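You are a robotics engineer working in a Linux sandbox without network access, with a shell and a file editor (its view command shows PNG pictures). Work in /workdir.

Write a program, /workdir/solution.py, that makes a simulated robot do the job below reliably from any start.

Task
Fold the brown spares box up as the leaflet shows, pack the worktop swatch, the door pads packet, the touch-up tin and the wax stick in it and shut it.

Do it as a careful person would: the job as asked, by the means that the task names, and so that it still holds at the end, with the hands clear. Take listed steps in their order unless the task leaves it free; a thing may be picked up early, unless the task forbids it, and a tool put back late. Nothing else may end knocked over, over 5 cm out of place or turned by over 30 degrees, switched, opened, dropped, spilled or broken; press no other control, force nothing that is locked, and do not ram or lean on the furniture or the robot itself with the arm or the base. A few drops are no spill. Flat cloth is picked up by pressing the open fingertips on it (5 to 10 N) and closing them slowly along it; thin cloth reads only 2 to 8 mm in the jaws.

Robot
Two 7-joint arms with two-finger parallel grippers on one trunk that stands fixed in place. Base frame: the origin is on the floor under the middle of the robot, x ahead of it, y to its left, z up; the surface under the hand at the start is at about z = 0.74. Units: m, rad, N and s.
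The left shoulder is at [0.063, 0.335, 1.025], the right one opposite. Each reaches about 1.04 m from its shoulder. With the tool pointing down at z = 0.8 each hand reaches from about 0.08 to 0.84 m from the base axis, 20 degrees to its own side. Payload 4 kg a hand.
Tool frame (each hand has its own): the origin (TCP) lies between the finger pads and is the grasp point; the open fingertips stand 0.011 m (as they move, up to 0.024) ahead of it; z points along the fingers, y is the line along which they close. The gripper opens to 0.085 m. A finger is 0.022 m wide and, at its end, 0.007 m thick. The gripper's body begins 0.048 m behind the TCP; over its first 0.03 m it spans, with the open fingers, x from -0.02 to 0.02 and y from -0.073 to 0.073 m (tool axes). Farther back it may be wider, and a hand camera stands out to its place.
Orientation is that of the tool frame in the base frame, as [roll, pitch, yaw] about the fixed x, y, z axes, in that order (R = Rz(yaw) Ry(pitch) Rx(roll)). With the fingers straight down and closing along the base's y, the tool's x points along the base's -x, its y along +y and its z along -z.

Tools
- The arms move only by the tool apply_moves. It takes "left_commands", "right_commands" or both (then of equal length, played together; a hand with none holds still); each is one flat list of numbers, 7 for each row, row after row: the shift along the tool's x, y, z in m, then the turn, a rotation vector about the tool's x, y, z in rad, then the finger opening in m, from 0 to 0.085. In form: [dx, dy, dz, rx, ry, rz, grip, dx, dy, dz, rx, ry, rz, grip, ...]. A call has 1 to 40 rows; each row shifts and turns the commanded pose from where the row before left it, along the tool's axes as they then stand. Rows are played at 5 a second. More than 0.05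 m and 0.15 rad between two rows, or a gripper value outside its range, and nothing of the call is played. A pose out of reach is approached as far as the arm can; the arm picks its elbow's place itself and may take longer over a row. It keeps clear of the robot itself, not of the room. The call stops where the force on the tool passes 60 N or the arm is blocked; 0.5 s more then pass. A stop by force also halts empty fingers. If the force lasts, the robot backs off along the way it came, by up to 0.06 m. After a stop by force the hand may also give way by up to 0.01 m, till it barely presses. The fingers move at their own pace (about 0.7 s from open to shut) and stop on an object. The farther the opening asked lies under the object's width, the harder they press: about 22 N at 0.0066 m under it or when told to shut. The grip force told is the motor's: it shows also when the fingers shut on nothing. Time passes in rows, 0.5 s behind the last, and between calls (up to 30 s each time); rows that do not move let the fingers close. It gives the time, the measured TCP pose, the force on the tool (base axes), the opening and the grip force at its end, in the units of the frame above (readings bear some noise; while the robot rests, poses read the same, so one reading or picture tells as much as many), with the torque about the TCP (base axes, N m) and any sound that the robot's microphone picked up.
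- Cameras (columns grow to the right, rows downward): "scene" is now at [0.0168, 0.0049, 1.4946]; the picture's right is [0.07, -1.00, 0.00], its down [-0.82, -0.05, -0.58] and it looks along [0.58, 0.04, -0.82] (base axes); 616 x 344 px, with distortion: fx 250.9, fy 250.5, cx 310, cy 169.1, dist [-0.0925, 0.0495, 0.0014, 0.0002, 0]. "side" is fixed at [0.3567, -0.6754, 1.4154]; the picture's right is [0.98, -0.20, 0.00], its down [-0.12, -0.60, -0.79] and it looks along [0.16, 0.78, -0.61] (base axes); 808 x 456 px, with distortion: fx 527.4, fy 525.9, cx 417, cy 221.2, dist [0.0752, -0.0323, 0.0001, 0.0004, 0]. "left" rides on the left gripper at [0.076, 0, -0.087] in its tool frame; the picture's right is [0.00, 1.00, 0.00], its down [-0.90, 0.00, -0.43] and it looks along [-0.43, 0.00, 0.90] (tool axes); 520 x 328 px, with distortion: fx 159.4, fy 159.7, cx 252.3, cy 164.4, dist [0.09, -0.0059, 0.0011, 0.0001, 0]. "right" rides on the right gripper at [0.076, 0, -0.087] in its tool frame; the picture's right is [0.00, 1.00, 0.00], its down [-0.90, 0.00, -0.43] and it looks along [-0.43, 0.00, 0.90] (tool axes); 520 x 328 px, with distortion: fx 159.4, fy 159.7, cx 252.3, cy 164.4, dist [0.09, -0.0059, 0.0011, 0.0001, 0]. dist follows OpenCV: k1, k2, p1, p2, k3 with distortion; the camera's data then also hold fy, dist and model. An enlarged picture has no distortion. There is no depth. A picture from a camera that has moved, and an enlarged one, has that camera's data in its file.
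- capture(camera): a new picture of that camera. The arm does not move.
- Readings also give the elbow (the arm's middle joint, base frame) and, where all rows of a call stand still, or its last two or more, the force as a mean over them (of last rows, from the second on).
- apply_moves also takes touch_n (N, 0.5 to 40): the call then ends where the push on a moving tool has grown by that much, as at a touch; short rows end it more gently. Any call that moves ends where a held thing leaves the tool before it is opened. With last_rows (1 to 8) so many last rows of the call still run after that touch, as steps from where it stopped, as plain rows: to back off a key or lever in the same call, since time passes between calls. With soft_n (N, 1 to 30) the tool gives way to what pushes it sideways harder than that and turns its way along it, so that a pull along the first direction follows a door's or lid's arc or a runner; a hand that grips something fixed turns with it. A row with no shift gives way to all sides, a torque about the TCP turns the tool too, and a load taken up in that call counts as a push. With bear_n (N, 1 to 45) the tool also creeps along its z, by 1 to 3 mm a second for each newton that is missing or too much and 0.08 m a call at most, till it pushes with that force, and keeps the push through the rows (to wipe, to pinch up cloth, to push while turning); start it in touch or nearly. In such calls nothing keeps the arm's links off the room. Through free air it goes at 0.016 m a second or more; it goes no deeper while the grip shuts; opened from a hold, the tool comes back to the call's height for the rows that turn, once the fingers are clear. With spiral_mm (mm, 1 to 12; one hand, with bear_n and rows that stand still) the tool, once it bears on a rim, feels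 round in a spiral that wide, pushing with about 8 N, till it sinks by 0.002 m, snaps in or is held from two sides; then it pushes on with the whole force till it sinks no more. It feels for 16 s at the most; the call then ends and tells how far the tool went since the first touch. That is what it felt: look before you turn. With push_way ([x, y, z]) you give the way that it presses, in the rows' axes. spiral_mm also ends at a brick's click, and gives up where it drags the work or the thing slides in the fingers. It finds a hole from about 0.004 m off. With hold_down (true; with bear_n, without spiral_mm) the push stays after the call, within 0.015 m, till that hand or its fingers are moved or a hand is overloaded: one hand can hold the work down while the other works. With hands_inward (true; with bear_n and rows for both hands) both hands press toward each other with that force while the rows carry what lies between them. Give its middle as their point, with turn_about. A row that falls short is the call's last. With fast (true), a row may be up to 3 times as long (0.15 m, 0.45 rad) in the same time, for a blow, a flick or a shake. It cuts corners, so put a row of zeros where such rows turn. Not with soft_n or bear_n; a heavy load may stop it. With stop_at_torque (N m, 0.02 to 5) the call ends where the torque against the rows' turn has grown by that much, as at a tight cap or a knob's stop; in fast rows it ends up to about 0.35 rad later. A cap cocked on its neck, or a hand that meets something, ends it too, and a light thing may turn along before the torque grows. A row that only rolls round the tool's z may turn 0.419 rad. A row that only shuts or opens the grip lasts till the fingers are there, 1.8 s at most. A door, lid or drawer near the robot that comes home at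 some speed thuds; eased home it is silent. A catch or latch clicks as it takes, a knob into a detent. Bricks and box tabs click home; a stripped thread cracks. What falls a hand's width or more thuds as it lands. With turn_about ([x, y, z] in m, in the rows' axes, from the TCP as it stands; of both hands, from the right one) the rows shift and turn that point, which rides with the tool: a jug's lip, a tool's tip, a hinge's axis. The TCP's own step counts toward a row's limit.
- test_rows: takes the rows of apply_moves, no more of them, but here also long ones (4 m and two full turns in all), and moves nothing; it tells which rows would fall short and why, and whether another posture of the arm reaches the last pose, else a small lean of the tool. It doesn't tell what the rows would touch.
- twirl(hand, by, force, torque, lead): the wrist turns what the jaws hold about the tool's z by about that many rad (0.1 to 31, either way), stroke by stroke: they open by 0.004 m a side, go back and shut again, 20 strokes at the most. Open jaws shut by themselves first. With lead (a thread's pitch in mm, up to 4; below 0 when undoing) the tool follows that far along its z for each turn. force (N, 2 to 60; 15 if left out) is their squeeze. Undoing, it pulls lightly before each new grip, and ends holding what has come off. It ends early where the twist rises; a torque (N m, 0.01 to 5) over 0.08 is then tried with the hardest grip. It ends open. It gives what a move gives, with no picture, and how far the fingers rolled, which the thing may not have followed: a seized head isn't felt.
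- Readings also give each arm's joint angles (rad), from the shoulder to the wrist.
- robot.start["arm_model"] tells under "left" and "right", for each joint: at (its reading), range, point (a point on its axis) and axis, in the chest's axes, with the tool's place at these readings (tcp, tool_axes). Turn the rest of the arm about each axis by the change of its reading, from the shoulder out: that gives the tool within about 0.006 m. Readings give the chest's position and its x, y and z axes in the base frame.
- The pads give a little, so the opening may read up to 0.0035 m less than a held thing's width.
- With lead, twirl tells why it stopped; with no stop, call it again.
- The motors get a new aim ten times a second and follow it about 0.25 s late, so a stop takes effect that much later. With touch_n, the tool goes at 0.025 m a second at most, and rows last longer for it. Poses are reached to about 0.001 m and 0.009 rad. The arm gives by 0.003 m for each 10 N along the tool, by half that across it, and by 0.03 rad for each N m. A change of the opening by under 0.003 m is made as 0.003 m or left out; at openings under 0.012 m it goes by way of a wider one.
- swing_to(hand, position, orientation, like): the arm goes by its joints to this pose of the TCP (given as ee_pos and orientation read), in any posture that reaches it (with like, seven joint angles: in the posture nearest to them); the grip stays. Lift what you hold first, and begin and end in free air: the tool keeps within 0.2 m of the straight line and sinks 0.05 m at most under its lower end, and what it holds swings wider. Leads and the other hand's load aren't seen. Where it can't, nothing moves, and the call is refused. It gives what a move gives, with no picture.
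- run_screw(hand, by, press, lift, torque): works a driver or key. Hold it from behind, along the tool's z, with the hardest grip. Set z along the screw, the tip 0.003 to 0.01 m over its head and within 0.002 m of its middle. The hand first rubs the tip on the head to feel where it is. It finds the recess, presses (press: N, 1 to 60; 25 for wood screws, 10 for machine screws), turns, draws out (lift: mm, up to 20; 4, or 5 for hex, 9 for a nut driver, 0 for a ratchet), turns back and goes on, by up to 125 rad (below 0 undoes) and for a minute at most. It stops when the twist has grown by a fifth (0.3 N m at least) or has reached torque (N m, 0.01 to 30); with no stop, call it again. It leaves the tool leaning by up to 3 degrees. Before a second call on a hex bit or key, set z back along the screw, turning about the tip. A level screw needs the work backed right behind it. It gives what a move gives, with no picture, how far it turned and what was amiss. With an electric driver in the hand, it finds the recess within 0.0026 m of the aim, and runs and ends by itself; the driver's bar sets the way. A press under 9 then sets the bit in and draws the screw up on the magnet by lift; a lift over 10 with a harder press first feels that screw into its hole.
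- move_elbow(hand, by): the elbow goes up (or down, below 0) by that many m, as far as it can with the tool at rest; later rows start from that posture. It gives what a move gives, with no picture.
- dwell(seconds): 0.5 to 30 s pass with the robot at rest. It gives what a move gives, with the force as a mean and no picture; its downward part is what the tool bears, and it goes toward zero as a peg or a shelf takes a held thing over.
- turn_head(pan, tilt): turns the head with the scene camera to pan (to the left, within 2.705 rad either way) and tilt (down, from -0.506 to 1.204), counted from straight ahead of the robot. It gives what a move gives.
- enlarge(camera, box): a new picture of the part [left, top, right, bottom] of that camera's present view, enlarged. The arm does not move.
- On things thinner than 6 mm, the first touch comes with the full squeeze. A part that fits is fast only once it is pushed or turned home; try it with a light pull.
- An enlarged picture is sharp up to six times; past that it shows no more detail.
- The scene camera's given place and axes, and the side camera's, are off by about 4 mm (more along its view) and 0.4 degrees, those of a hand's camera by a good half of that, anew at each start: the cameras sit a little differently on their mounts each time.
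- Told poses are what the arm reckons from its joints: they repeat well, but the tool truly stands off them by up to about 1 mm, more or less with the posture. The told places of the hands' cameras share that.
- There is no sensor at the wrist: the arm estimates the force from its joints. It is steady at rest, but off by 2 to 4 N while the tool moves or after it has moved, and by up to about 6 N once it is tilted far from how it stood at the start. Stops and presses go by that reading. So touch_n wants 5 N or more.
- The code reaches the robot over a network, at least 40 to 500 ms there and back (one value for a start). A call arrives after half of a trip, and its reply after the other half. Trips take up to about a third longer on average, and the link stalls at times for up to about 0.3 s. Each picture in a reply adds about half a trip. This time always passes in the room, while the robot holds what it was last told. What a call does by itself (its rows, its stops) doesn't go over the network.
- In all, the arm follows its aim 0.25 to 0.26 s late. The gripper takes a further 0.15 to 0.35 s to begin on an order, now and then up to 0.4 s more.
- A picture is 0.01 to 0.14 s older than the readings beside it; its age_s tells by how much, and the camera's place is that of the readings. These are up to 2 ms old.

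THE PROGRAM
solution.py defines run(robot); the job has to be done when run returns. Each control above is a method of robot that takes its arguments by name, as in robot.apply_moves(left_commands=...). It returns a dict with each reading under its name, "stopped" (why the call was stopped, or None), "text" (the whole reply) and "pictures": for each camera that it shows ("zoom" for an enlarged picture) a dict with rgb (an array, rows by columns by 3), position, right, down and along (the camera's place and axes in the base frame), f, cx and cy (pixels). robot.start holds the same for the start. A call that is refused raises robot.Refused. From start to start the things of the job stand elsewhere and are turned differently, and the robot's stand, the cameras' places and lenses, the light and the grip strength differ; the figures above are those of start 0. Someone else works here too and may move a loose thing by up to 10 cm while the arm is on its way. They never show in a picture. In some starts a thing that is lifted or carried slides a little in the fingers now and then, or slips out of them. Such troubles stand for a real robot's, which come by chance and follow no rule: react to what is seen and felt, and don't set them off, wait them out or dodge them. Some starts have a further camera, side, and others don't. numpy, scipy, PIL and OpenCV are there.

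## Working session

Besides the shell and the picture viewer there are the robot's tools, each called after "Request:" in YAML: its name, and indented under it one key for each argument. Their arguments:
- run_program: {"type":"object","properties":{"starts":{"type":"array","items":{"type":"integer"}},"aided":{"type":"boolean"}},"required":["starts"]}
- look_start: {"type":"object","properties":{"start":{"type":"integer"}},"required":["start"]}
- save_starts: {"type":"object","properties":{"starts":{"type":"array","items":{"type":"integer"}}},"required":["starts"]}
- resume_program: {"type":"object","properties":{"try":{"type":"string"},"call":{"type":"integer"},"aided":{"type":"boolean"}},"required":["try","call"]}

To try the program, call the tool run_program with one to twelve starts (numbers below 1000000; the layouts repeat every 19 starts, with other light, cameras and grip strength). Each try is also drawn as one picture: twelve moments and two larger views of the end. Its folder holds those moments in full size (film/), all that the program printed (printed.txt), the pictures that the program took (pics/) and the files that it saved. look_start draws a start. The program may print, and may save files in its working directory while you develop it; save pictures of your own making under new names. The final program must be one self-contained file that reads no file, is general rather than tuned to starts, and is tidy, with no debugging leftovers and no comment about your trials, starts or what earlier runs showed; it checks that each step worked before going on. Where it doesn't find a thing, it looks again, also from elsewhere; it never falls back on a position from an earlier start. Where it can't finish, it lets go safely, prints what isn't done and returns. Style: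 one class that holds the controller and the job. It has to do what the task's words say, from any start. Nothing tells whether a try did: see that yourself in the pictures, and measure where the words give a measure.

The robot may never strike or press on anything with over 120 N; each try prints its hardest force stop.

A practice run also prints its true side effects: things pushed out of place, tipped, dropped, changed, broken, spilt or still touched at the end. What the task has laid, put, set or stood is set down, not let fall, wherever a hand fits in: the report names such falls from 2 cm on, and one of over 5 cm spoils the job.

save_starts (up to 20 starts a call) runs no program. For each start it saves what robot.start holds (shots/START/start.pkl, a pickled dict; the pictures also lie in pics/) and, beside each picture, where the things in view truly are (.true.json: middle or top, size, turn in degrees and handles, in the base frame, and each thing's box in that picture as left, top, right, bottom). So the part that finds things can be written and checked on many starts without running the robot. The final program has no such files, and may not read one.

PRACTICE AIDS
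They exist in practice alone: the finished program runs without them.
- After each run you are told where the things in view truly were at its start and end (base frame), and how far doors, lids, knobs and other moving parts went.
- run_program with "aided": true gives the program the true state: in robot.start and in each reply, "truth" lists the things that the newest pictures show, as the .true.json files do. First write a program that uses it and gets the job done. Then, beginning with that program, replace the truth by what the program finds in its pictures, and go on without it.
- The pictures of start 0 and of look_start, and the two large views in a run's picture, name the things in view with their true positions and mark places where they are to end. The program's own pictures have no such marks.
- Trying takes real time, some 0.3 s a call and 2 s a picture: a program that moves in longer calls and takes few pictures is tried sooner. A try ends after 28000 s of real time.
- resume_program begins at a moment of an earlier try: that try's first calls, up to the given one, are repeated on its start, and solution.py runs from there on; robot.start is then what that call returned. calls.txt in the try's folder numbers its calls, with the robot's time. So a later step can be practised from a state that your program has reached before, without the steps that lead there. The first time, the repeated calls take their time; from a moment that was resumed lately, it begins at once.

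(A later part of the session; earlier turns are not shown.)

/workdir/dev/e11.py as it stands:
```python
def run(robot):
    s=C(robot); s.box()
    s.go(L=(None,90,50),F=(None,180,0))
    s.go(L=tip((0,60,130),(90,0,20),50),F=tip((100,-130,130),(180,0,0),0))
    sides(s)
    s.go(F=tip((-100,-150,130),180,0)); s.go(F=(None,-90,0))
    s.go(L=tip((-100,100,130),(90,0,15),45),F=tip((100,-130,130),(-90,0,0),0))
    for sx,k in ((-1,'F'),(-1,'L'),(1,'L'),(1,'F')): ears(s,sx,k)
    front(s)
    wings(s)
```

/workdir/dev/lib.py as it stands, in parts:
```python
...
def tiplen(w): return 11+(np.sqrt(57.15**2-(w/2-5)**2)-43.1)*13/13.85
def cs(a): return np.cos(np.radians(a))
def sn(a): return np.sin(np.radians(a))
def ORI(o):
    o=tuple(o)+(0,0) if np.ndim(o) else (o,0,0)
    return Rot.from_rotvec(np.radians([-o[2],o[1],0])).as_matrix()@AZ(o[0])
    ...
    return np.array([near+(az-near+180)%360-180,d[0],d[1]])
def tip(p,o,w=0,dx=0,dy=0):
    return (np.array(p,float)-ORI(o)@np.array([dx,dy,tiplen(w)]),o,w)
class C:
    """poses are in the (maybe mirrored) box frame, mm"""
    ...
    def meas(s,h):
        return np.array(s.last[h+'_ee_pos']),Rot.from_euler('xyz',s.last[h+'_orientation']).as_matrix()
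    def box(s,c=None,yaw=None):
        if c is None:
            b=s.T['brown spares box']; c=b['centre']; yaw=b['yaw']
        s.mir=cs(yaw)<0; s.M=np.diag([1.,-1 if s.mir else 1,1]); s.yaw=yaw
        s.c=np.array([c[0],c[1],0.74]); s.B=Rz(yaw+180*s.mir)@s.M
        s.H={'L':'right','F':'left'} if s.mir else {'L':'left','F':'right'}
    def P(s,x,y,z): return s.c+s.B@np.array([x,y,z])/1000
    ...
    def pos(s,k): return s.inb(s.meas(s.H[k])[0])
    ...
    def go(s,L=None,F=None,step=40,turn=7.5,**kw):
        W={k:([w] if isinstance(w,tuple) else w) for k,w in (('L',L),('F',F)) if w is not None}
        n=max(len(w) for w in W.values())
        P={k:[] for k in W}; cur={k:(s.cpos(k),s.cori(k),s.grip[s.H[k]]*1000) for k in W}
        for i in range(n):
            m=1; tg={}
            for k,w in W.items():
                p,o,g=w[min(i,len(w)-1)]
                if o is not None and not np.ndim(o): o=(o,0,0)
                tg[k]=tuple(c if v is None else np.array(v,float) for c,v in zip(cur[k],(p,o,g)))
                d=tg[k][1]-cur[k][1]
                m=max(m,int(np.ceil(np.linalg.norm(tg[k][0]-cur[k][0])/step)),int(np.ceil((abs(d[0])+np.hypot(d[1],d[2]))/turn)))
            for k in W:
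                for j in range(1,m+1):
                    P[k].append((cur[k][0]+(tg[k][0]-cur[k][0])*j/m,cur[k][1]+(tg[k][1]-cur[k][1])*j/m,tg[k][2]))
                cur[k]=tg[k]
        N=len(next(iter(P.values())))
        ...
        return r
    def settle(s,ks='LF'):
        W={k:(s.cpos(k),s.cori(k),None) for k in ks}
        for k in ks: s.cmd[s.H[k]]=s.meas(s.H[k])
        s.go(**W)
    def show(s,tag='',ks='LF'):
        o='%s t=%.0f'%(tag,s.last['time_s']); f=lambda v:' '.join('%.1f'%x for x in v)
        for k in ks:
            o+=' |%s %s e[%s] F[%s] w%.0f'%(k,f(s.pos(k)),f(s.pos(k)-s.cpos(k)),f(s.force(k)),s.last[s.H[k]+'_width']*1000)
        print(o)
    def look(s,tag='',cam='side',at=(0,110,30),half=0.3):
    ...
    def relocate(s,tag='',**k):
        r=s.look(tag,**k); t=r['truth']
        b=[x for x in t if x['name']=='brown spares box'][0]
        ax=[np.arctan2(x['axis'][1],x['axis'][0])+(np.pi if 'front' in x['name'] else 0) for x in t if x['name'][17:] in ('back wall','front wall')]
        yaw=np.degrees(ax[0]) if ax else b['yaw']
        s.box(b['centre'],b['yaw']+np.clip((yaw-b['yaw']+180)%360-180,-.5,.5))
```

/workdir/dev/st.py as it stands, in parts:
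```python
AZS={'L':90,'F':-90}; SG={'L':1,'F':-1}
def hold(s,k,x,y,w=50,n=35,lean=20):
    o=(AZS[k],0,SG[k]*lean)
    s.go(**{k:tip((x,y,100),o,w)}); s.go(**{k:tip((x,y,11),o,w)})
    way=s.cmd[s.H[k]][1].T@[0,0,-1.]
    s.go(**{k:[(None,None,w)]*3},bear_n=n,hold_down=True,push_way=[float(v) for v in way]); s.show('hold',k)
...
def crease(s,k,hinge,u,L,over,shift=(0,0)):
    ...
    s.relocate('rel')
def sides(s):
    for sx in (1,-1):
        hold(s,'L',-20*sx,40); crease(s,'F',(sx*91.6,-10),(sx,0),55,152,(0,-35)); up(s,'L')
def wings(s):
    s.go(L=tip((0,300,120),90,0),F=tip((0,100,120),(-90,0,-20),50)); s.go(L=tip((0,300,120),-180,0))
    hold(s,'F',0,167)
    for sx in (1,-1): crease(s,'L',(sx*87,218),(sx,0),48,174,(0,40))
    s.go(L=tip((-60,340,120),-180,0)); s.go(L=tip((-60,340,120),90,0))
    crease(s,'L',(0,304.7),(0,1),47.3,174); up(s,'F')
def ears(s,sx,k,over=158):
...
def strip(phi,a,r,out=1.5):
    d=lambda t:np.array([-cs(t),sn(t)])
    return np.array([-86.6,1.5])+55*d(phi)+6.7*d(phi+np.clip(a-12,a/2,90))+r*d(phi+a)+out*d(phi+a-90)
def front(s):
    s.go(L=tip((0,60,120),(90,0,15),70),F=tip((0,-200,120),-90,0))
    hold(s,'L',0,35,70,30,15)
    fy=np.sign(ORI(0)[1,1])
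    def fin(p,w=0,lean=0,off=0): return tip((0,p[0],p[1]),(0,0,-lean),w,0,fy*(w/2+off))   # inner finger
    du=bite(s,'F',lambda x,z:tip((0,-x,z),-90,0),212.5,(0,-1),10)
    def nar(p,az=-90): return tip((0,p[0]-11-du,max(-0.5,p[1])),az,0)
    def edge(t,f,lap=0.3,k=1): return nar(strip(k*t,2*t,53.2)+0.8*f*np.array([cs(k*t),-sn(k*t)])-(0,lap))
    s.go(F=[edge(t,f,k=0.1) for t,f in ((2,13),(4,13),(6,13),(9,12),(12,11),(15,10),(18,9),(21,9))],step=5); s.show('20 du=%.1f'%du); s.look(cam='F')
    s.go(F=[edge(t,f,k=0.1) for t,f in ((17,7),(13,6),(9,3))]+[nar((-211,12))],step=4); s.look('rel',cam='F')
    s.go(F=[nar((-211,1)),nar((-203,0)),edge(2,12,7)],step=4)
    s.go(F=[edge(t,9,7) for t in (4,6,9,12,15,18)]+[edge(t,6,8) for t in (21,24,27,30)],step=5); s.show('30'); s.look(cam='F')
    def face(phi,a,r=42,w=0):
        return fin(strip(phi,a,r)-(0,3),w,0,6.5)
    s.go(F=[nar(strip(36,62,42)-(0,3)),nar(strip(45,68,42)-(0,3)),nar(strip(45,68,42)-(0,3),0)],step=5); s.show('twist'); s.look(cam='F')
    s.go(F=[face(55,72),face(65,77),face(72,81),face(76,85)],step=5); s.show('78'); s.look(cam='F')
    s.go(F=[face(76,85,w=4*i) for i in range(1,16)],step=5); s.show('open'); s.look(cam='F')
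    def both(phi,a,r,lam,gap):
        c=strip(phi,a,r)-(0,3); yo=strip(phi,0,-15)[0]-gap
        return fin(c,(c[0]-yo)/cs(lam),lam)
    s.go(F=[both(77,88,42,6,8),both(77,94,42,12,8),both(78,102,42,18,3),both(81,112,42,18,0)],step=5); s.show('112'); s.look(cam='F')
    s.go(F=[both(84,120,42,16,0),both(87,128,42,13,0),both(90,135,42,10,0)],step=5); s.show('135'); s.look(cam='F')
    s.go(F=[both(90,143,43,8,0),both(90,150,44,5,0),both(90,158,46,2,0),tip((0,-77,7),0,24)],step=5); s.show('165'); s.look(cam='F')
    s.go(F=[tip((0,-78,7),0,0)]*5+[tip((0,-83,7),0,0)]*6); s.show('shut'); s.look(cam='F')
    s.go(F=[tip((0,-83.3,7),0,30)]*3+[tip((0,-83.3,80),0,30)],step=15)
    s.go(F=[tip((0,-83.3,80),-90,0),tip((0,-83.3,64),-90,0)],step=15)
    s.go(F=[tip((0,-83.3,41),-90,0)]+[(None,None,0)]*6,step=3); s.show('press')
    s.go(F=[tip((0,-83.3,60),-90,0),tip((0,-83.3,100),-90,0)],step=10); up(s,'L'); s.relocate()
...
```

Request:
run_program:
  starts: [14]
  aided: true

```text
start 14: the program ran to its end; ended at 357 s after 166 calls; force stops 0; side effects: none; picture: runs/028_start14/film.png
truly, at the start (base frame, m): brown spares box middle [0.471, 0.035, 0.741], turned -176.0 degrees; worktop swatch middle [0.468, 0.37, 0.75], turned -162.0 degrees; brown spares box inside top [0.471, 0.033, 0.743], turned -176.0 degrees; door pads packet middle [0.54, -0.441, 0.75], turned -119.0 degrees; touch-up tin middle [0.597, 0.271, 0.753], turned -119.0 degrees; wax stick middle [0.755, 0.199, 0.749], turned 65.0 degrees; brown spares box back wall middle [0.478, -0.079, 0.741], turned to -0.0 degrees (shut 90.0, open 0.0); brown spares box right back ear middle [0.359, -0.085, 0.741], turned to 0.0 degrees (shut 90.0, open 0.0); brown spares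 box lid middle [0.485, -0.188, 0.741], turned to 0.0 degrees (shut 90.0, open 0.0); brown spares box right lid wing middle [0.377, -0.198, 0.741], turned to 0.0 degrees (shut 90.0, open 0.0); brown spares box left back ear middle [0.597, -0.07, 0.741], turned to 0.0 degrees (shut 90.0, open 0.0); brown spares box right side middle [0.352, 0.027, 0.741], turned to -0.0 degrees (shut 90.0, open 0.0); brown spares box left lid wing middle [0.594, -0.185, 0.741], turned to 0.0 degrees (shut 90.0, open 0.0); brown spares box inner wall middle [0.46, 0.21, 0.741], turned to -0.0 degrees (shut 90.0, open 0.0); brown spares box wall top middle [0.462, 0.18, 0.741], turned to -0.0 degrees (shut 90.0, open 0.0); brown spares box left side middle [0.59, 0.042, 0.741], turned to 0.0 degrees (shut 90.0, open 0.0)
truly, at the end (base frame, m): brown spares box middle [0.496, 0.035, 0.742], turned -177.0 degrees; worktop swatch middle [0.468, 0.37, 0.75], turned -162.0 degrees; brown spares box inside top [0.496, 0.033, 0.743], turned -177.0 degrees; door pads packet middle [0.54, -0.441, 0.75], turned -119.0 degrees; touch-up tin middle [0.597, 0.271, 0.753], turned -119.0 degrees; wax stick middle [0.755, 0.199, 0.749], turned 65.0 degrees; brown spares box lid flap middle [0.513, -0.265, 0.764], turned to 99.7 degrees (shut 90.0, open 0.0); brown spares box back wall middle [0.502, -0.079, 0.742], turned to -0.0 degrees (shut 90.0, open 0.0); brown spares box right back ear middle [0.436, -0.056, 0.771], turned to 80.7 degrees (shut 90.0, open 0.0); brown spares box left back ear middle [0.566, -0.049, 0.772], turned to 81.3 degrees (shut 90.0, open 0.0); brown spares box lid middle [0.509, -0.188, 0.741], turned to 0.0 degrees (shut 90.0, open 0.0); brown spares box right lid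 wing middle [0.425, -0.196, 0.763], turned to 98.9 degrees (shut 90.0, open 0.0); brown spares box left lid wing middle [0.592, -0.187, 0.763], turned to 99.2 degrees (shut 90.0, open 0.0); brown spares box right side middle [0.402, 0.03, 0.769], turned to 85.3 degrees (shut 90.0, open 0.0); brown spares box left side middle [0.59, 0.041, 0.769], turned to 83.9 degrees (shut 90.0, open 0.0); brown spares box right front ear middle [0.426, 0.118, 0.771], turned to 83.5 degrees (shut 90.0, open 0.0)
truly, parts that move: brown spares box back wall turns from 90 (shut) to 0 (open) degrees: -0 at the start, -0.1 to -0 on the way, -0 at the end; brown spares box right back ear turns from 90 (shut) to 0 (open) degrees: 0 at the start, -40 to 159.7 on the way, 80.7 at the end; brown spares box lid turns from 90 (shut) to 0 (open) degrees: 0 at the start, 0 to 0.1 on the way, 0 at the end; brown spares box right lid wing turns from 90 (shut) to 0 (open) degrees: 0 at the start, 0 to 172 on the way, 98.9 at the end; brown spares box left back ear turns from 90 (shut) to 0 (open) degrees: 0 at the start, -27.9 to 160.1 on the way, 81.3 at the end; brown spares box right side turns from 90 (shut) to 0 (open) degrees: -0 at the start, -0 to 149.8 on the way, 85.3 at the end; brown spares box left lid wing turns from 90 (shut) to 0 (open) degrees: 0 at the start, 0 to 172 on the way, 99.2 at the end; brown spares box inner wall turns from 90 (shut) to 0 (open) degrees: -0 at the start, -0 to 25.6 on the way, 10.5 at the end
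r_fe=84 nr_side=85
hold t=247 |F 1.8 158.4 25.0 e[0.0 0.0 0.0] F[-3.7 -6.9 23.7] w52
bite t=255 |L 141.8 220.4 25.8 e[9.9 2.4 2.8] F[15.4 0.2 0.7] w0 |F 1.6 159.5 24.7 e[-0.2 1.1 -0.3] F[-5.3 -7.5 33.9] w54
broke du=-4.2 t=258 |L 133.9 221.4 50.9 e[8.3 3.4 4.1] F[12.1 0.7 0.9] w0 |F 1.5 160.3 24.5 e[-0.3 1.9 -0.5] F[-5.6 -7.2 33.9] w54
  LOOK  [1.88 2.12 2.  ] 1 t0 far_be=81 far_fe=82 far_side=84 far_wing=34 nr_be=81 nr_side=85
  LOOK rel [1.88 2.12 2.  ] 1 t0 far_be=81 far_fe=82 far_side=84 far_wing=13 nr_be=81 nr_side=85
over t=271 |L 58.8 257.4 32.7 e[1.4 -0.6 4.2] F[1.2 0.6 8.2] w0 |F 1.4 160.5 24.6 e[-0.4 2.1 -0.4] F[-5.1 -6.6 33.3] w54
  LOOK held [1.88 2.12 2.  ] 1 t0 far_be=81 far_fe=82 far_side=84 far_wing=172 nr_be=81 nr_side=85
  LOOK rel [1.88 2.12 2.  ] 1 t0 far_be=81 far_fe=82 far_side=84 far_wing=99 nr_be=81 nr_side=85
bite t=289 |L -139.3 220.2 24.5 e[-9.5 2.2 1.5] F[-17.0 3.5 13.7] w0 |F 6.0 159.3 24.6 e[3.0 3.0 -0.4] F[-1.7 -4.8 34.5] w54
broke du=-6.7 t=293 |L -123.3 218.3 51.7 e[-0.3 0.3 0.0] F[-2.2 0.0 0.9] w0 |F 8.2 159.8 24.5 e[5.2 3.5 -0.5] F[-0.3 -3.5 33.6] w54
  LOOK  [5.96 1.24 2.  ] -1 t0 far_be=81 far_side=84 far_wing=99 nr_be=81 nr_fe=84 nr_side=85 nr_wing=4
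  LOOK rel [5.96 1.24 2.  ] -1 t0 far_be=81 far_side=84 far_wing=99 nr_be=81 nr_fe=84 nr_side=85 nr_wing=4
over t=306 |L -55.8 257.3 31.6 e[-1.0 -0.7 3.1] F[-4.6 -1.3 8.8] w0 |F 8.4 160.3 24.5 e[5.3 4.0 -0.5] F[0.0 -2.6 33.2] w54
  LOOK held [5.92 2.24 2.  ] -1 t0 far_be=81 far_side=84 far_wing=99 nr_be=81 nr_fe=84 nr_side=85 nr_wing=172
  LOOK rel [5.92 2.24 2.  ] -1 t0 far_be=81 far_side=84 far_wing=99 nr_be=81 nr_fe=84 nr_side=85 nr_wing=99
bite t=331 |L 0.7 361.5 24.3 e[0.7 11.0 1.3] F[-1.2 17.3 4.5] w0 |F -0.8 158.2 24.3 e[5.1 4.3 -0.7] F[-0.3 -3.1 33.7] w54
broke du=-1.5 t=334 |L 0.2 353.8 50.7 e[0.2 8.4 1.2] F[-1.7 13.3 4.4] w0 |F -0.8 158.1 24.3 e[5.2 4.2 -0.7] F[-0.2 -3.3 33.6] w54
  LOOK  [ 0.06 -1.    2.  ] 0 t0 FLAP=34 far_be=81 far_side=84 far_wing=99 nr_be=81 nr_fe=84 nr_side=85 nr_wing=99
  LOOK rel [ 0.06 -1.    2.  ] 0 t0 FLAP=11 far_be=81 far_side=84 far_wing=99 nr_be=81 nr_fe=84 nr_side=85 nr_wing=99
over t=347 |L 0.6 278.5 32.3 e[0.6 0.2 3.8] F[-2.2 3.8 11.7] w0 |F -0.8 158.1 24.3 e[5.2 4.2 -0.7] F[-0.0 -2.9 33.2] w54
  LOOK held [ 0.06 -1.    2.  ] 0 t0 FLAP=172 far_be=81 far_side=84 far_wing=99 nr_be=81 nr_fe=84 nr_side=85 nr_wing=99
  LOOK rel [ 0.06 -1.    2.  ] 0 t0 FLAP=100 far_be=81 far_side=84 far_wing=99 nr_be=81 nr_fe=84 nr_side=85 nr_wing=99
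```

```bash
cd /workdir && cut -c1-190 runs/028_start14/printed.txt | head -50 | sed 's/far_be=.*nr_fe=[0-9]*//'
```

```text
hold t=15 |L -19.2 46.6 25.9 e[0.0 0.0 0.0] F[-4.5 2.9 26.1] w52
bite t=22 |L -19.2 45.8 25.3 e[-0.0 -0.8 -0.6] F[-6.2 2.9 33.9] w53 |F 155.5 -12.2 26.2 e[10.6 -2.2 3.2] F[16.5 0.2 0.9] w0
broke du=-2.1 t=26 |L -19.6 45.7 25.2 e[-0.4 -0.8 -0.7] F[-6.5 2.8 33.6] w53 |F 146.4 -12.7 54.3 e[8.3 -2.7 3.3] F[12.4 -0.5 2.0] w0
  LOOK  [-1.93 -1.14  1.  ] 0 t0 far_side=33
  LOOK rel [-1.93 -1.14  1.  ] 0 t0 far_side=12
over t=39 |L -19.5 45.5 25.3 e[-0.3 -1.0 -0.6] F[-6.1 2.3 33.4] w53 |F 67.3 -45.3 50.9 e[5.9 -0.3 7.8] F[6.7 -2.5 11.1] w0
  LOOK held [-1.93 -1.14  1.  ] 0 t0 far_be=-28 far_fe=-28 far_side=147
  LOOK rel [-1.93 -1.14  1.  ] -1 t0 far_be=-12 far_fe=-12 far_side=84
hold t=53 |L 20.3 47.2 25.8 e[0.0 0.0 0.0] F[-6.4 4.5 25.2] w52
bite t=62 |L 27.1 46.5 25.0 e[6.8 -0.7 -0.8] F[-3.4 3.2 33.6] w54 |F -145.6 -11.8 21.9 e[-8.0 -1.8 -1.1] F[-12.5 -2.8 2.7] w0
broke du=-12.0 t=65 |L 29.1 46.4 24.8 e[8.8 -0.8 -1.0] F[-1.4 3.0 34.6] w54 |F -132.9 -12.3 54.2 e[-4.7 -2.3 -1.7] F[-7.3 -2.0 -0.5] w0
  LOOK  [14.11 -0.88  1.  ] 2 t0 far_be=-12 far_fe=-12 far_side=83 nr_side=36
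  LOOK rel [14.11 -0.88  1.  ] 2 t0 far_be=-12 far_fe=-12 far_side=83 nr_side=14
over t=79 |L 29.4 46.3 24.7 e[9.1 -0.9 -1.1] F[-0.9 2.7 34.1] w54 |F -54.1 -44.5 48.3 e[-2.6 0.5 5.2] F[-8.7 -2.3 14.0] w0
  LOOK held [14.11 -0.88  1.  ] 2 t0 -40 nr_side=150
  LOOK rel [14.11 -0.88  1.  ] 2 t0 -18 nr_side=85
  LOOK rel [1.94 1.12 2.  ] 1 t0 far_fe=-12 nr_be=-18 nr_fe=82 nr_side=84
  LOOK rel [ 1.04 -0.96  2.  ] -1 t0  nr_side=84
  LOOK rel [ 0.05 -1.    2.  ] 1 t0 far_be=81 far_fe=-12 far_side=84 nr_be=81
  LOOK rel [-0.04  1.    2.  ] -1 t0 
hold t=162 |L 0.1 39.7 20.0 e[0.0 0.0 0.0] F[-5.4 2.8 23.4] w73
bite t=168 |L 0.3 39.8 19.5 e[0.2 0.1 -0.5] F[-6.2 3.5 28.3] w75 |F 1.0 -211.9 24.1 e[1.0 -9.4 1.1] F[0.2 -14.3 3.1] w0
20 du=-0.6 t=171 |L 0.4 40.4 19.5 e[0.3 0.7 -0.5] F[-6.4 3.9 28.3] w75 |F 1.6 -195.2 67.5 e[1.6 -5.5 1.1] F[0.2 -7.3 2.0] w0
  LOOK  [0.95 1.05 1.  ] 0 t0 FRONT=2 INNER=15 TOP=29  nr_side=84
  LOOK rel [0.95 1.05 1.  ] 0 t0 INNER=1 TOP=11  nr_side=84
30 t=183 |L 0.7 40.3 19.5 e[0.6 0.6 -0.5] F[-6.2 3.7 28.4] w75 |F 0.9 -144.3 103.8 e[0.9 -0.9 1.5] F[0.9 -1.7 0.7] w0
  LOOK  [0.95 1.05 1.  ] 0 t0 FRONT=42 INNER=12 TOP=32  nr_side=84
twist t=187 |L 0.8 40.2 19.5 e[0.7 0.5 -0.5] F[-6.3 3.8 28.3] w75 |F 0.7 -120.7 108.4 e[0.7 -1.1 1.2] F[0.3 -1.0 -1.5] w0
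  LOOK  [0.95 1.05 1.  ] 0 t0 FRONT=67 INNER=5 TOP=21  nr_side=82
78 t=190 |L 0.8 40.2 19.5 e[0.7 0.5 -0.5] F[-6.2 3.7 28.4] w75 |F 1.4 -63.6 96.7 e[1.4 -2.2 2.3] F[1.1 -5.2 2.4] w0
  LOOK  [0.95 1.05 1.  ] 0 t0 FRONT=94 INNER=10 TOP=45  nr_side=81
open t=195 |L 0.9 40.1 19.5 e[0.8 0.4 -0.5] F[-6.2 3.7 28.1] w75 |F 1.8 -91.4 91.7 e[1.8 0.0 2.5] F[1.8 -0.9 2.4] w62
  LOOK  [0.95 1.05 1.  ] 0 t0 FRONT=92 INNER=9 TOP=44  nr_side=81
112 t=198 |L 0.9 40.1 19.4 e[0.8 0.4 -0.6] F[-6.2 3.6 29.0] w75 |F 2.0 -75.8 63.2 e[2.0 2.0 5.4] F[1.9 2.1 6.7] w58
  LOOK  [0.95 1.05 1.  ] 0 t0 FRONT=89 INNER=12 TOP=62  nr_side=83
135 t=207 |L 1.3 40.0 19.3 e[1.2 0.4 -0.7] F[-6.2 3.5 29.0] w75 |F 2.2 -71.1 46.3 e[2.2 1.4 2.8] F[3.1 1.1 6.4] w58
  LOOK  [2.  0.1 1. ] 0 t0 FRONT=89 INNER=11 TOP=71  nr_side=85
165 t=211 |L 1.3 39.9 19.3 e[1.2 0.3 -0.7] F[-6.1 3.3 28.8] w75 |F 1.4 -77.2 30.9 e[1.4 -0.2 0.1] F[3.0 1.6 4.7] w67
  LOOK  [2.  0.1 1. ] 0 t0 FRONT=88 INNER=12 TOP=90  nr_side=90
shut t=214 |L 1.3 39.9 19.3 e[1.2 0.3 -0.7] F[-6.0 3.2 28.8] w75 |F 1.4 -82.6 30.8 e[1.4 0.4 -0.2] F[2.7 3.8 3.6] w70
  LOOK  [2.  0.1 1. ] 0 t0 FRONT=84 INNER=11 TOP=93  nr_side=90
press t=229 |L 1.4 39.6 19.3 e[1.3 -0.0 -0.7] F[-5.5 3.3 28.2] w75 |F 0.5 -82.2 80.9 e[0.5 1.1 15.9] F[-7.5 -2.2 38.9] w0
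  LOOK  [2.  0.1 1. ] 0 t0 FRONT=53 INNER=11 TOP=59  nr_side=85
hold t=247 |F 1.8 158.4 25.0 e[0.0 0.0 0.0] F[-3.7 -6.9 23.7] w52
bite t=255 |L 141.8 220.4 25.8 e[9.9 2.4 2.8] F[15.4 0.2 0.7] w0 |F 1.6 159.5 24.7 e[-0.2 1.1 -0.3] F[-5.3 -7.5 33.9] w54
broke du=-4.2 t=258 |L 133.9 221.4 50.9 e[8.3 3.4 4.1] F[12.1 0.7 0.9] w0 |F 1.5 160.3 24.5 e[-0.3 1.9 -0.5] F[-5.6 -7.2 33.9] w54
  LOOK  [1.88 2.12 2.  ] 1 t0 far_be=81 far_fe=82 far_side=84 far_wing=34 nr_be=81 nr_side=85
  LOOK rel [1.88 2.12 2.  ] 1 t0 far_be=81 far_fe=82 far_side=84 far_wing=13 nr_be=81 nr_side=85
over t=271 |L 58.8 257.4 32.7 e[1.4 -0.6 4.2] F[1.2 0.6 8.2] w0 |F 1.4 160.5 24.6 e[-0.4 2.1 -0.4] F[-5.1 -6.6 33.3] w54
  LOOK held [1.88 2.12 2.  ] 1 t0 far_be=81 far_fe=82 far_side=84 far_wing=172 nr_be=81 nr_side=85
```

```bash
cd /workdir
cat > dev/e12.py <<'E'
import json
def run(robot):
    s=C(robot); s.box(); D=[]
    def log(k):
        h=s.H[k]; r=s.last; p,R=s.meas(h); c,Q=s.cmd[h]
        D.append(dict(h=h,q=r[h+'_joint angles'],F=r[h+'_ft_force'],T=r[h+'_torque'],e=list(p-c),er=list(Rot.from_matrix(R@Q.T).as_rotvec()),p=list(p)))
    s.go(L=(None,90,0),F=(None,-90,0))
    s.go(L=tip((0,280,150),90,0),F=tip((0,-280,150),-90,0))
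    for k,pts in (('L',((130,0),(-80,0),(100,240),(-70,280))),('F',((130,-40),(-80,-40),(0,160),(0,-180)))):
        for x,y in pts:
            az=AZS[k] if x>0 else 0
            s.go(**{k:[tip((x,y,60),az,0),tip((x,y,8),az,0)]}); s.settle(k); D.append(None); log(k)
            for d in ((0,0,-8),(0,0,-18),(-12,0,-18),(4,0,-18),(-4,9,-18),(-4,-9,-18)):
                s.go(**{k:[tip((x+d[0],y+d[1],d[2]),az,0)]*3},step=5); log(k)
            s.show('',k)
            s.go(**{k:[tip((x,y,5),az,0),tip((x,y,60),az,0)]},step=10)
        s.go(**{k:tip((0,280*SG[k],150),AZS[k],0)})
    json.dump(dict(D=D,m=robot.start['arm_model']),open('comp.json','w'),default=lambda x:np.array(x).tolist())
E
cat dev/lib.py dev/st.py dev/e12.py > solution.py
```

```text
(no output)
```

Request:
run_program:
  starts: [14]
  aided: true

```text
start 14: the program ran to its end; ended at 145 s after 76 calls; force stops 0; side effects: none; picture: runs/029_start14/film.png
truly, at the start (base frame, m): brown spares box middle [0.471, 0.035, 0.741], turned -176.0 degrees; worktop swatch middle [0.468, 0.37, 0.75], turned -162.0 degrees; brown spares box inside top [0.471, 0.033, 0.743], turned -176.0 degrees; door pads packet middle [0.54, -0.441, 0.75], turned -119.0 degrees; touch-up tin middle [0.597, 0.271, 0.753], turned -119.0 degrees; wax stick middle [0.755, 0.199, 0.749], turned 65.0 degrees; brown spares box back wall middle [0.478, -0.079, 0.741], turned to -0.0 degrees (shut 90.0, open 0.0); brown spares box right back ear middle [0.359, -0.085, 0.741], turned to 0.0 degrees (shut 90.0, open 0.0); brown spares box lid middle [0.485, -0.188, 0.741], turned to 0.0 degrees (shut 90.0, open 0.0); brown spares box right lid wing middle [0.377, -0.198, 0.741], turned to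 0.0 degrees (shut 90.0, open 0.0); brown spares box left back ear middle [0.597, -0.07, 0.741], turned to 0.0 degrees (shut 90.0, open 0.0); brown spares box right side middle [0.352, 0.027, 0.741], turned to -0.0 degrees (shut 90.0, open 0.0); brown spares box left lid wing middle [0.594, -0.185, 0.741], turned to 0.0 degrees (shut 90.0, open 0.0); brown spares box inner wall middle [0.46, 0.21, 0.741], turned to -0.0 degrees (shut 90.0, open 0.0); brown spares box wall top middle [0.462, 0.18, 0.741], turned to -0.0 degrees (shut 90.0, open 0.0); brown spares box left side middle [0.59, 0.042, 0.741], turned to 0.0 degrees (shut 90.0, open 0.0)
truly, at the end (base frame, m): brown spares box middle [0.472, 0.045, 0.742], turned -175.0 degrees; worktop swatch middle [0.468, 0.37, 0.75], turned -162.0 degrees; brown spares box inside top [0.472, 0.043, 0.743], turned -175.0 degrees; door pads packet middle [0.54, -0.441, 0.75], turned -119.0 degrees; touch-up tin middle [0.597, 0.271, 0.753], turned -119.0 degrees; wax stick middle [0.755, 0.199, 0.749], turned 65.0 degrees; brown spares box lid flap middle [0.499, -0.281, 0.742], turned to 0.2 degrees (shut 90.0, open 0.0); brown spares box lid middle [0.49, -0.177, 0.742], turned to -0.0 degrees (shut 90.0, open 0.0); brown spares box inner wall middle [0.458, 0.22, 0.742], turned to 0.2 degrees (shut 90.0, open 0.0); brown spares box right lid wing middle [0.382, -0.19, 0.742], turned to 0.3 degrees (shut 90.0, open 0.0); brown spares box wall top middle [0.461, 0.19, 0.742], turned to -0.2 degrees (shut 90.0, open 0.0); brown spares box left lid wing middle [0.599, -0.172, 0.742], turned to 0.1 degrees (shut 90.0, open 0.0); brown spares box front wall middle [0.463, 0.159, 0.742], turned to 0.0 degrees (shut 90.0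, open 0.0); brown spares box back wall middle [0.481, -0.069, 0.742], turned to 0.0 degrees (shut 90.0, open 0.0); brown spares box left front ear middle [0.582, 0.167, 0.742], turned to 0.4 degrees (shut 90.0, open 0.0); brown spares box right front ear middle [0.345, 0.148, 0.742], turned to 0.0 degrees (shut 90.0, open 0.0)
truly, parts that move: brown spares box back wall turns from 90 (shut) to 0 (open) degrees: -0 at the start, -0 to -0 on the way, 0 at the end; brown spares box right back ear turns from 90 (shut) to 0 (open) degrees: 0 at the start, 0 to 0.2 on the way, 0.2 at the end; brown spares box lid turns from 90 (shut) to 0 (open) degrees: 0 at the start, 0 to 0 on the way, -0 at the end; brown spares box right lid wing turns from 90 (shut) to 0 (open) degrees: 0 at the start, 0 to 0.3 on the way, 0.3 at the end; brown spares box left back ear turns from 90 (shut) to 0 (open) degrees: 0 at the start, 0 to 0.4 on the way, 0.4 at the end; brown spares box right side turns from 90 (shut) to 0 (open) degrees: -0 at the start, -0 to 0.1 on the way, 0 at the end; brown spares box left lid wing turns from 90 (shut) to 0 (open) degrees: 0 at the start, 0 to 0.1 on the way, 0.1 at the end; brown spares box inner wall turns from 90 (shut) to 0 (open) degrees: -0 at the start, -0 to 0.3 on the way, 0.2 at the end
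 t=25 |L 133.2 -1.3 26.8 e[7.2 7.7 20.8] F[-1.9 12.0 29.9] w0
 t=41 |L -79.2 -2.7 26.7 e[4.8 6.3 20.7] F[-2.9 15.7 40.5] w0
 t=58 |L 103.2 238.6 26.6 e[7.2 7.6 20.6] F[-3.4 12.7 33.9] w0
 t=74 |L -71.6 279.4 26.5 e[2.4 8.4 20.5] F[-3.1 18.2 47.6] w0
 t=92 |F 133.6 -37.5 26.4 e[7.6 11.5 20.4] F[4.3 8.7 24.1] w0
 t=109 |F -80.5 -39.4 26.4 e[3.5 9.6 20.4] F[0.1 6.4 39.7] w0
 t=124 |F 1.2 163.2 26.4 e[5.2 12.2 20.4] F[3.7 9.9 22.7] w0
 t=140 |F -0.8 -180.5 26.4 e[3.2 8.5 20.4] F[-3.3 9.5 41.9] w0
```

```bash
cd /workdir && cat > dev/fitk.py <<'E'
import json,numpy as np,glob
from scipy.spatial.transform import Rotation as Rot
from scipy.optimize import nnls
np.set_printoptions(precision=2,suppress=True,linewidth=200)
J=json.load(open(glob.glob('runs/029_start14/**/comp.json',recursive=True)[0])); m=J['m']
def fk(h,q):
    a=m[h]; R=np.eye(3); t=np.zeros(3); P=[];A=[]
    for i in range(7):
        p=R@a['point'][i]+t; ax=R@a['axis'][i]; ax/=np.linalg.norm(ax); P.append(p);A.append(ax)
        Q=Rot.from_rotvec(ax*(q[i]-a['at'][i])).as_matrix(); R=Q@R; t=Q@(t-p)+p
    tcp=R@a['tcp']+t
    return tcp,np.vstack([np.cross(A,tcp-np.array(P)).T,np.array(A).T])
rows=[];rhs=[];S=[]
for d in J['D']:
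    if d is None: ref=None; continue
    if ref is None: ref=d; continue
    tcp,Jc=fk(d['h'],d['q']); W=np.r_[np.subtract(d['F'],ref['F']),np.subtract(d['T'],ref['T'])]
    tau=Jc.T@W; e=np.r_[d['e'],d['er']]; w=np.r_[1,1,1,.1,.1,.1]
    rows.append(Jc*tau*w[:,None]); rhs.append(e*w); S.append((d,W,Jc,tau,e,np.subtract(d['q'],ref['q'])))
c,_=nnls(np.vstack(rows),np.hstack(rhs)); print('1/k',c*1000,1/np.maximum(c,1e-9))
for d,W,Jc,tau,e,dq in S[:12]+S[24:36]:
    print(d['h'][0],'F',W[:3].round(0),'T',W[3:].round(1),'e',e[:3]*1000,'er',np.degrees(e[3:]),'model',(Jc@(c*tau))[:3]*1000)
for d,W,Jc,tau,e,dq in S[::6]:
    print(np.array(d['p']),((Jc*c)@Jc.T)[:3,:3].ravel()*1000)
E
python3 dev/fitk.py
```

```text
1/k [0.07 2.22 1.8  0.   5.35 6.73 0.  ] [1.39e+04 4.50e+02 5.55e+02 1.00e+09 1.87e+02 1.49e+02 1.00e+09]
r F [-6. -5. 18.] T [-0.1  0.2  0.1] e [ 0.42 -0.57 11.02] er [-0.12  0.03 -0.12] model [ 0.63 -0.19 13.9 ]
r F [-10.  -8.  30.] T [-0.2  0.3  0.1] e [ 0.52 -0.47 20.82] er [-0.1  -0.21 -0.12] model [ 1.31 -0.38 23.82]
r F [ 9. -2. 25.] T [-0.1 -0.1  0.1] e [11.79  0.17 20.72] er [ 0.35 -1.79 -0.12] model [16.41  2.1  25.87]
r F [-11.  -7.  30.] T [0.1 0.1 0. ] e [-0.47  0.95 20.72] er [ 0.12 -0.08 -0.12] model [-0.27  1.21 23.24]
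r F [ 4.  8. 23.] T [ 0.  -0.2 -0.1] e [ 6.08  9.99 20.82] er [ 1.14 -1.5   0.16] model [11.21 10.77 24.94]
r F [ -0. -12.  29.] T [-0.3  0.   0. ] e [ 7.73 -7.17 20.82] er [-0.33 -1.03 -0.4 ] model [10.49 -5.46 24.69]
r F [-5. -4. 24.] T [-0.4  0.1  0.2] e [ 0.31  0.08 11.02] er [-0.14 -0.12  0.01] model [ 0.06  0.86 10.37]
r F [-8. -9. 41.] T [-0.4  0.2  0.2] e [ 0.41  0.18 20.82] er [-0.02 -0.23  0.01] model [ 0.24  0.88 18.07]
r F [ 8. -6. 37.] T [-0.5  0.1  0.4] e [11.98  0.92 20.92] er [ 0.44 -0.95 -0.22] model [12.24  2.52 19.39]
r F [-13. -10.  44.] T [-0.4  0.1  0. ] e [-3.39  0.1  20.82] er [-0.05  0.28 -0.1 ] model [-2.64  0.68 18.53]
r F [-2.  5. 37.] T [-0.2  0.4 -0.2] e [ 3.77  9.14 20.92] er [ 1.33 -0.48  0.02] model [ 5.09 11.2  19.9 ]
r F [ -1. -16.  40.] T [-0.7  0.1 -0.1] e [ 5.22 -5.92 20.72] er [-0.48 -0.2  -0.39] model [ 5.53 -5.33 17.24]
l F [-6.  3. 16.] T [ 0.3  0.1 -0. ] e [ 1.01 -0.37 10.52] er [-0.11 -0.04  0.19] model [-0.34  0.08 10.12]
l F [-11.   6.  32.] T [ 0.4  0.2 -0. ] e [ 1.21 -0.47 20.22] er [-0.16 -0.22  0.19] model [ 0.41  0.04 20.33]
l F [ 6.  3. 25.] T [ 0.5 -0.2 -0.1] e [12.48  0.37 20.32] er [-0.27 -1.83  0.2 ] model [14.18  0.07 21.28]
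l F [-13.   3.  31.] T [0.4 0.2 0.2] e [ 0.22 -2.15 20.22] er [ 0.02 -0.32  0.08] model [-1.46 -1.64 19.31]
l F [-4. 12. 29.] T [0.4 0.  0.1] e [ 7.57  6.19 20.32] er [ 0.48 -1.09  0.36] model [ 6.72  6.4  19.78]
l F [ 4. -9. 24.] T [ 0.2 -0.1  0.2] e [  8.42 -10.97  20.42] er [-0.91 -1.88 -0.19] model [ 11.15 -10.39  21.44]
l F [-4.  4. 23.] T [-0.   0.1  0.1] e [-0.   -0.12 10.72] er [0.09 0.01 0.18] model [ 1.38 -0.11  7.59]
l F [-8.  8. 45.] T [0.  0.3 0.1] e [-0.   -0.22 20.52] er [0.09 0.01 0.18] model [ 2.24  0.05 14.65]
l F [ 9. 10. 41.] T [ 0.1  0.2 -0.1] e [11.47  0.62 20.62] er [-0.13 -1.1   0.18] model [11.33  0.59 15.67]
l F [-14.   7.  46.] T [0.2 0.5 0.1] e [-3.79 -0.7  20.52] er [0.18 0.41 0.07] model [-1.68  0.51 13.72]
l F [-2. 20. 46.] T [ 0.3  0.4 -0.2] e [ 3.36  7.54 20.52] er [ 0.8  -0.23  0.18] model [ 4.2   9.73 14.22]
l F [-0. -5. 39.] T [-0.2  0.5 -0. ] e [ 4.11 -9.32 20.42] er [-1.3  -0.78  0.12] model [  7.54 -10.73  15.88]
[0.6  0.04 0.77] [ 0.89 -0.1   0.32 -0.1   0.84  0.2   0.32  0.2   0.95]
[0.39 0.03 0.77] [0.76 0.04 0.19 0.04 0.75 0.21 0.19 0.21 0.53]
[ 0.59 -0.2   0.77] [ 0.82 -0.13  0.3  -0.13  0.8   0.06  0.3   0.06  0.64]
[ 0.42 -0.25  0.77] [0.77 0.08 0.21 0.08 0.47 0.05 0.21 0.05 0.3 ]
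[0.6  0.08 0.77] [ 0.85  0.07  0.31  0.07  0.85 -0.14  0.31 -0.14  0.78]
[0.39 0.07 0.77] [ 0.59 -0.1   0.18 -0.1   0.77 -0.15  0.18 -0.15  0.39]
[ 0.48 -0.13  0.77] [ 0.82  0.07  0.22  0.07  0.89 -0.28  0.22 -0.28  0.86]
[0.46 0.21 0.77] [ 0.68 -0.15  0.22 -0.15  0.67 -0.07  0.22 -0.07  0.38]
```

```bash
cd /workdir
python3 - <<'E'
s=open('dev/lib.py').read()
s=s.replace("def tip(p,o,w=0,dx=0,dy=0):\n    return (np.array(p,float)-ORI(o)@np.array([dx,dy,tiplen(w)]),o,w)","def tip(p,o,w=0,dx=0,dy=0,f=None):\n    return (np.array(p,float)-ORI(o)@np.array([dx,dy,tiplen(w)]),o,w,f)")
s=s.replace("                p,o,g=w[min(i,len(w)-1)]\n","                p,o,g,*f=w[min(i,len(w)-1)]\n                if f and f[0] is not None: p=p+s.give(k,p)@f[0]\n")
s=s.replace("    def settle(s,","""    def give(s,k,p):
        d=s.B.T@((s.P(*p)-(0.063,0.335 if s.H[k]=='left' else -0.335,0))*(1,1,0)); z=np.array([0,0,1.])
        return np.diag([.72,.72,1.2*np.linalg.norm(d)])+0.45*(np.outer(d,z)+np.outer(z,d))
    def settle(s,""")
open('dev/lib.py','w').write(s)
s=open('dev/st.py').read()
a=s.index('def hold('); b=s.index('def sides(')
s=s[:a]+'''def hold(s,k,x,y,w=50,n=30,lean=20,push=(0,0)):
    o=(AZS[k],0,SG[k]*lean); z=3+11*sn(lean)
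    s.go(**{k:[tip((x,y,100),o,w),tip((x,y,z+5),o,w)]}); s.settle(k)
    s.go(**{k:[tip((x,y,z),o,w),tip((x,y,z),o,w,f=(0,0,-12)),tip((x,y,z),o,w,f=(*push,-n))]},step=5); s.show('hold',k)
    s.held=(k,tip((x,y,z),o,w))
def up(s,k,z=110):
    p,o,w,_=s.held[1]; s.go(**{k:[(p,o,w),(p+(0,0,8),o,w)]},step=8); s.go(**{k:((p[0],p[1],z),None,None)})
def bite(s,k,wp,E,u,n=15):
    """push the fingertips on a flat edge with n newtons; gives where the edge is, from E"""
    s.go(**{k:[wp(E+14,100),wp(E+14,8)]}); s.settle(k)
    x=E; s.go(**{k:[wp(E+7,0,0,-2),wp(E,0,0,-2),wp(x,0,n,-1)]},step=2.5)
    for i in range(2):
        d=(s.pos(k)-wp(x,0)[0])[:2]@u
        if d>-1.5: break
        x+=max(-5,d-1); s.go(**{k:[wp(x,0,n,-1)]},step=2.5)
    s.show('bite'); return x+(s.pos(k)-wp(x,0)[0])[:2]@u-E
def crease(s,k,hinge,u,L,over,shift=(0,0)):
    u=np.array(u,float); hinge=np.array(hinge,float); az=-2*AZS[k] if u[0] else AZS[k]
    def wp(x,z,n=0,v=0,lean=0): return tip((*(hinge+u*x),z),(az,*(u*lean)),0,f=(*(-n*u),v))
    def at(a,f=4,lap=9):
        d=np.array([cs(a),sn(a)]); n=np.array([sn(a),-cs(a)])
        if a<=85: return wp(L*cs(a)+1.5*sn(a)+11,max(0,1.5+L*sn(a)-1.5*cs(a)-lap),min(12,f/max(sn(a),0.1)))
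        lean=np.clip((a-90)*0.45,0,20)
        p=(L-lap-5*np.clip((a-90)/45,0,1))*d+(1.5+11*abs(sn(a+lean)))*n
        f*=1+np.clip((a-130)/30,0,1)
        return wp(p[0],p[1]+1.5,f*sn(a),f*cs(a),lean)
    def edge(a,n): return wp(L*cs(a)+11,L*sn(a),n*cs(a),min(3,a/4)-n*sn(a)*0.5)
    E=L+11
    du=bite(s,k,wp,E,u); hinge=hinge+u*du
    s.go(**{k:[edge(a,14) for a in (4,8,12,16,20,24,28,32)]},step=5); s.show('broke du=%.1f'%du); s.look()
    s.go(**{k:[edge(22,8),edge(12,0),wp(E+12,8)]},step=3); s.look('rel')
    hinge=hinge+shift
    s.go(**{k:[wp(E+12,6)]},step=15)
    s.go(**{k:[at(10,0),at(10)]+[at(a) for a in np.linspace(16,over,32)]},step=5); s.show('over')
    s.r.dwell(seconds=3); s.look('held')
    s.go(**{k:[at(a,0) for a in np.arange(over,70,-10)]+[wp(45,45),wp(45,100)]},step=10)
    s.relocate('rel')
'''+s[b:]
s=s.replace("hold(s,'L',-20*sx,40);","hold(s,'L',-20*sx,45,push=(3*sx,0));")
s=s.replace("    hold(s,'F',0,167)\n    for sx in (1,-1): crease(s,'L',(sx*87,218),(sx,0),48,174,(0,40))\n","    hold(s,'F',0,164)\n    for sx in (1,-1): crease(s,'L',(sx*87,218),(sx,0),48,172,(0,40))\n").replace("47.3,174)","47.3,172)")
a=s.index("    hold(s,'L',0,35,70,30,15)"); b=s.index("    s.go(F=[both(90,143")
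s=s[:a]+'''    hold(s,'L',0,40,70,30,15)
    fy=np.sign(ORI(0)[1,1])
    def fin(p,w=0,lean=0,off=0,f=None): return tip((0,p[0],p[1]),(0,0,-lean),w,0,fy*(w/2+off),f)   # inner finger
    du=bite(s,'F',lambda x,z,n=0,v=0:tip((0,-x,z),-90,0,f=(0,n,v)),212.5,(0,-1),14)
    def nar(p,az=-90,f=None): return tip((0,p[0]-11-du,max(0,p[1])),az,0,f=f)
    def edge(t,f,lap=0.3,k=1): return nar(strip(k*t,2*t,53.2)-(0,lap),f=(0,f*cs(k*t),-f*sn(k*t)))
    s.go(F=[edge(t,f,k=0.1) for t,f in ((2,13),(4,13),(6,13),(9,12),(12,11),(15,10),(18,9),(21,9))],step=5); s.show('20 du=%.1f'%du); s.look(cam='F')
    s.go(F=[edge(t,f,k=0.1) for t,f in ((17,7),(13,6),(9,3))]+[nar((-211,12))],step=4); s.look('rel',cam='F')
    s.go(F=[nar((-211,1)),nar((-203,0)),edge(3,12,9)],step=4)
    s.go(F=[edge(t,9,9) for t in (5,7,9,12,15,18)]+[edge(t,6,9) for t in (21,24)],step=5); s.show('24'); s.look(cam='F')
    s.go(F=[nar(strip(p,a,44),f=(0,3,0)) for p,a in ((32,48),(40,48),(48,48),(56,50),(64,52))],step=5); s.show('64'); s.look(cam='F')
    s.go(F=[nar(strip(64,52,44),0,f=(0,3,0))],step=5); s.show('twist'); s.look(cam='F')
    def face(phi,a,w=0,lean=0):
        return fin(strip(phi,a,43),w,lean,6.5,(0,4*sn(phi+a),4*cs(phi+a)))
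    s.go(F=[face(72,54),face(80,57),face(87,60),face(91,65)],step=5); s.show('65'); s.look(cam='F')
    s.go(F=[face(91,71),face(91,77),face(90,84,0,-6)],step=5); s.show('84'); s.look(cam='F')
    s.go(F=[face(90,84,4*i,-6) for i in range(1,16)],step=5); s.show('open'); s.look(cam='F')
    def both(a,r,lam,gap):
        c=strip(90,a,r)-(0,3)
        return fin(c,(c[0]+88.1+gap)/cs(lam),lam)
    s.go(F=[both(88,39,4,12),both(94,40,12,7),both(102,41,18,2),both(112,42,18,0)],step=5); s.show('112'); s.look(cam='F')
    s.go(F=[both(120,42,16,0),both(128,42,13,0),both(135,42,10,0)],step=5); s.show('135'); s.look(cam='F')
'''+s[b:].replace("both(90,","both(")
open('dev/st.py','w').write(s)
E
cat dev/lib.py dev/st.py dev/e11.py > solution.py
```

```text
(no output)
```

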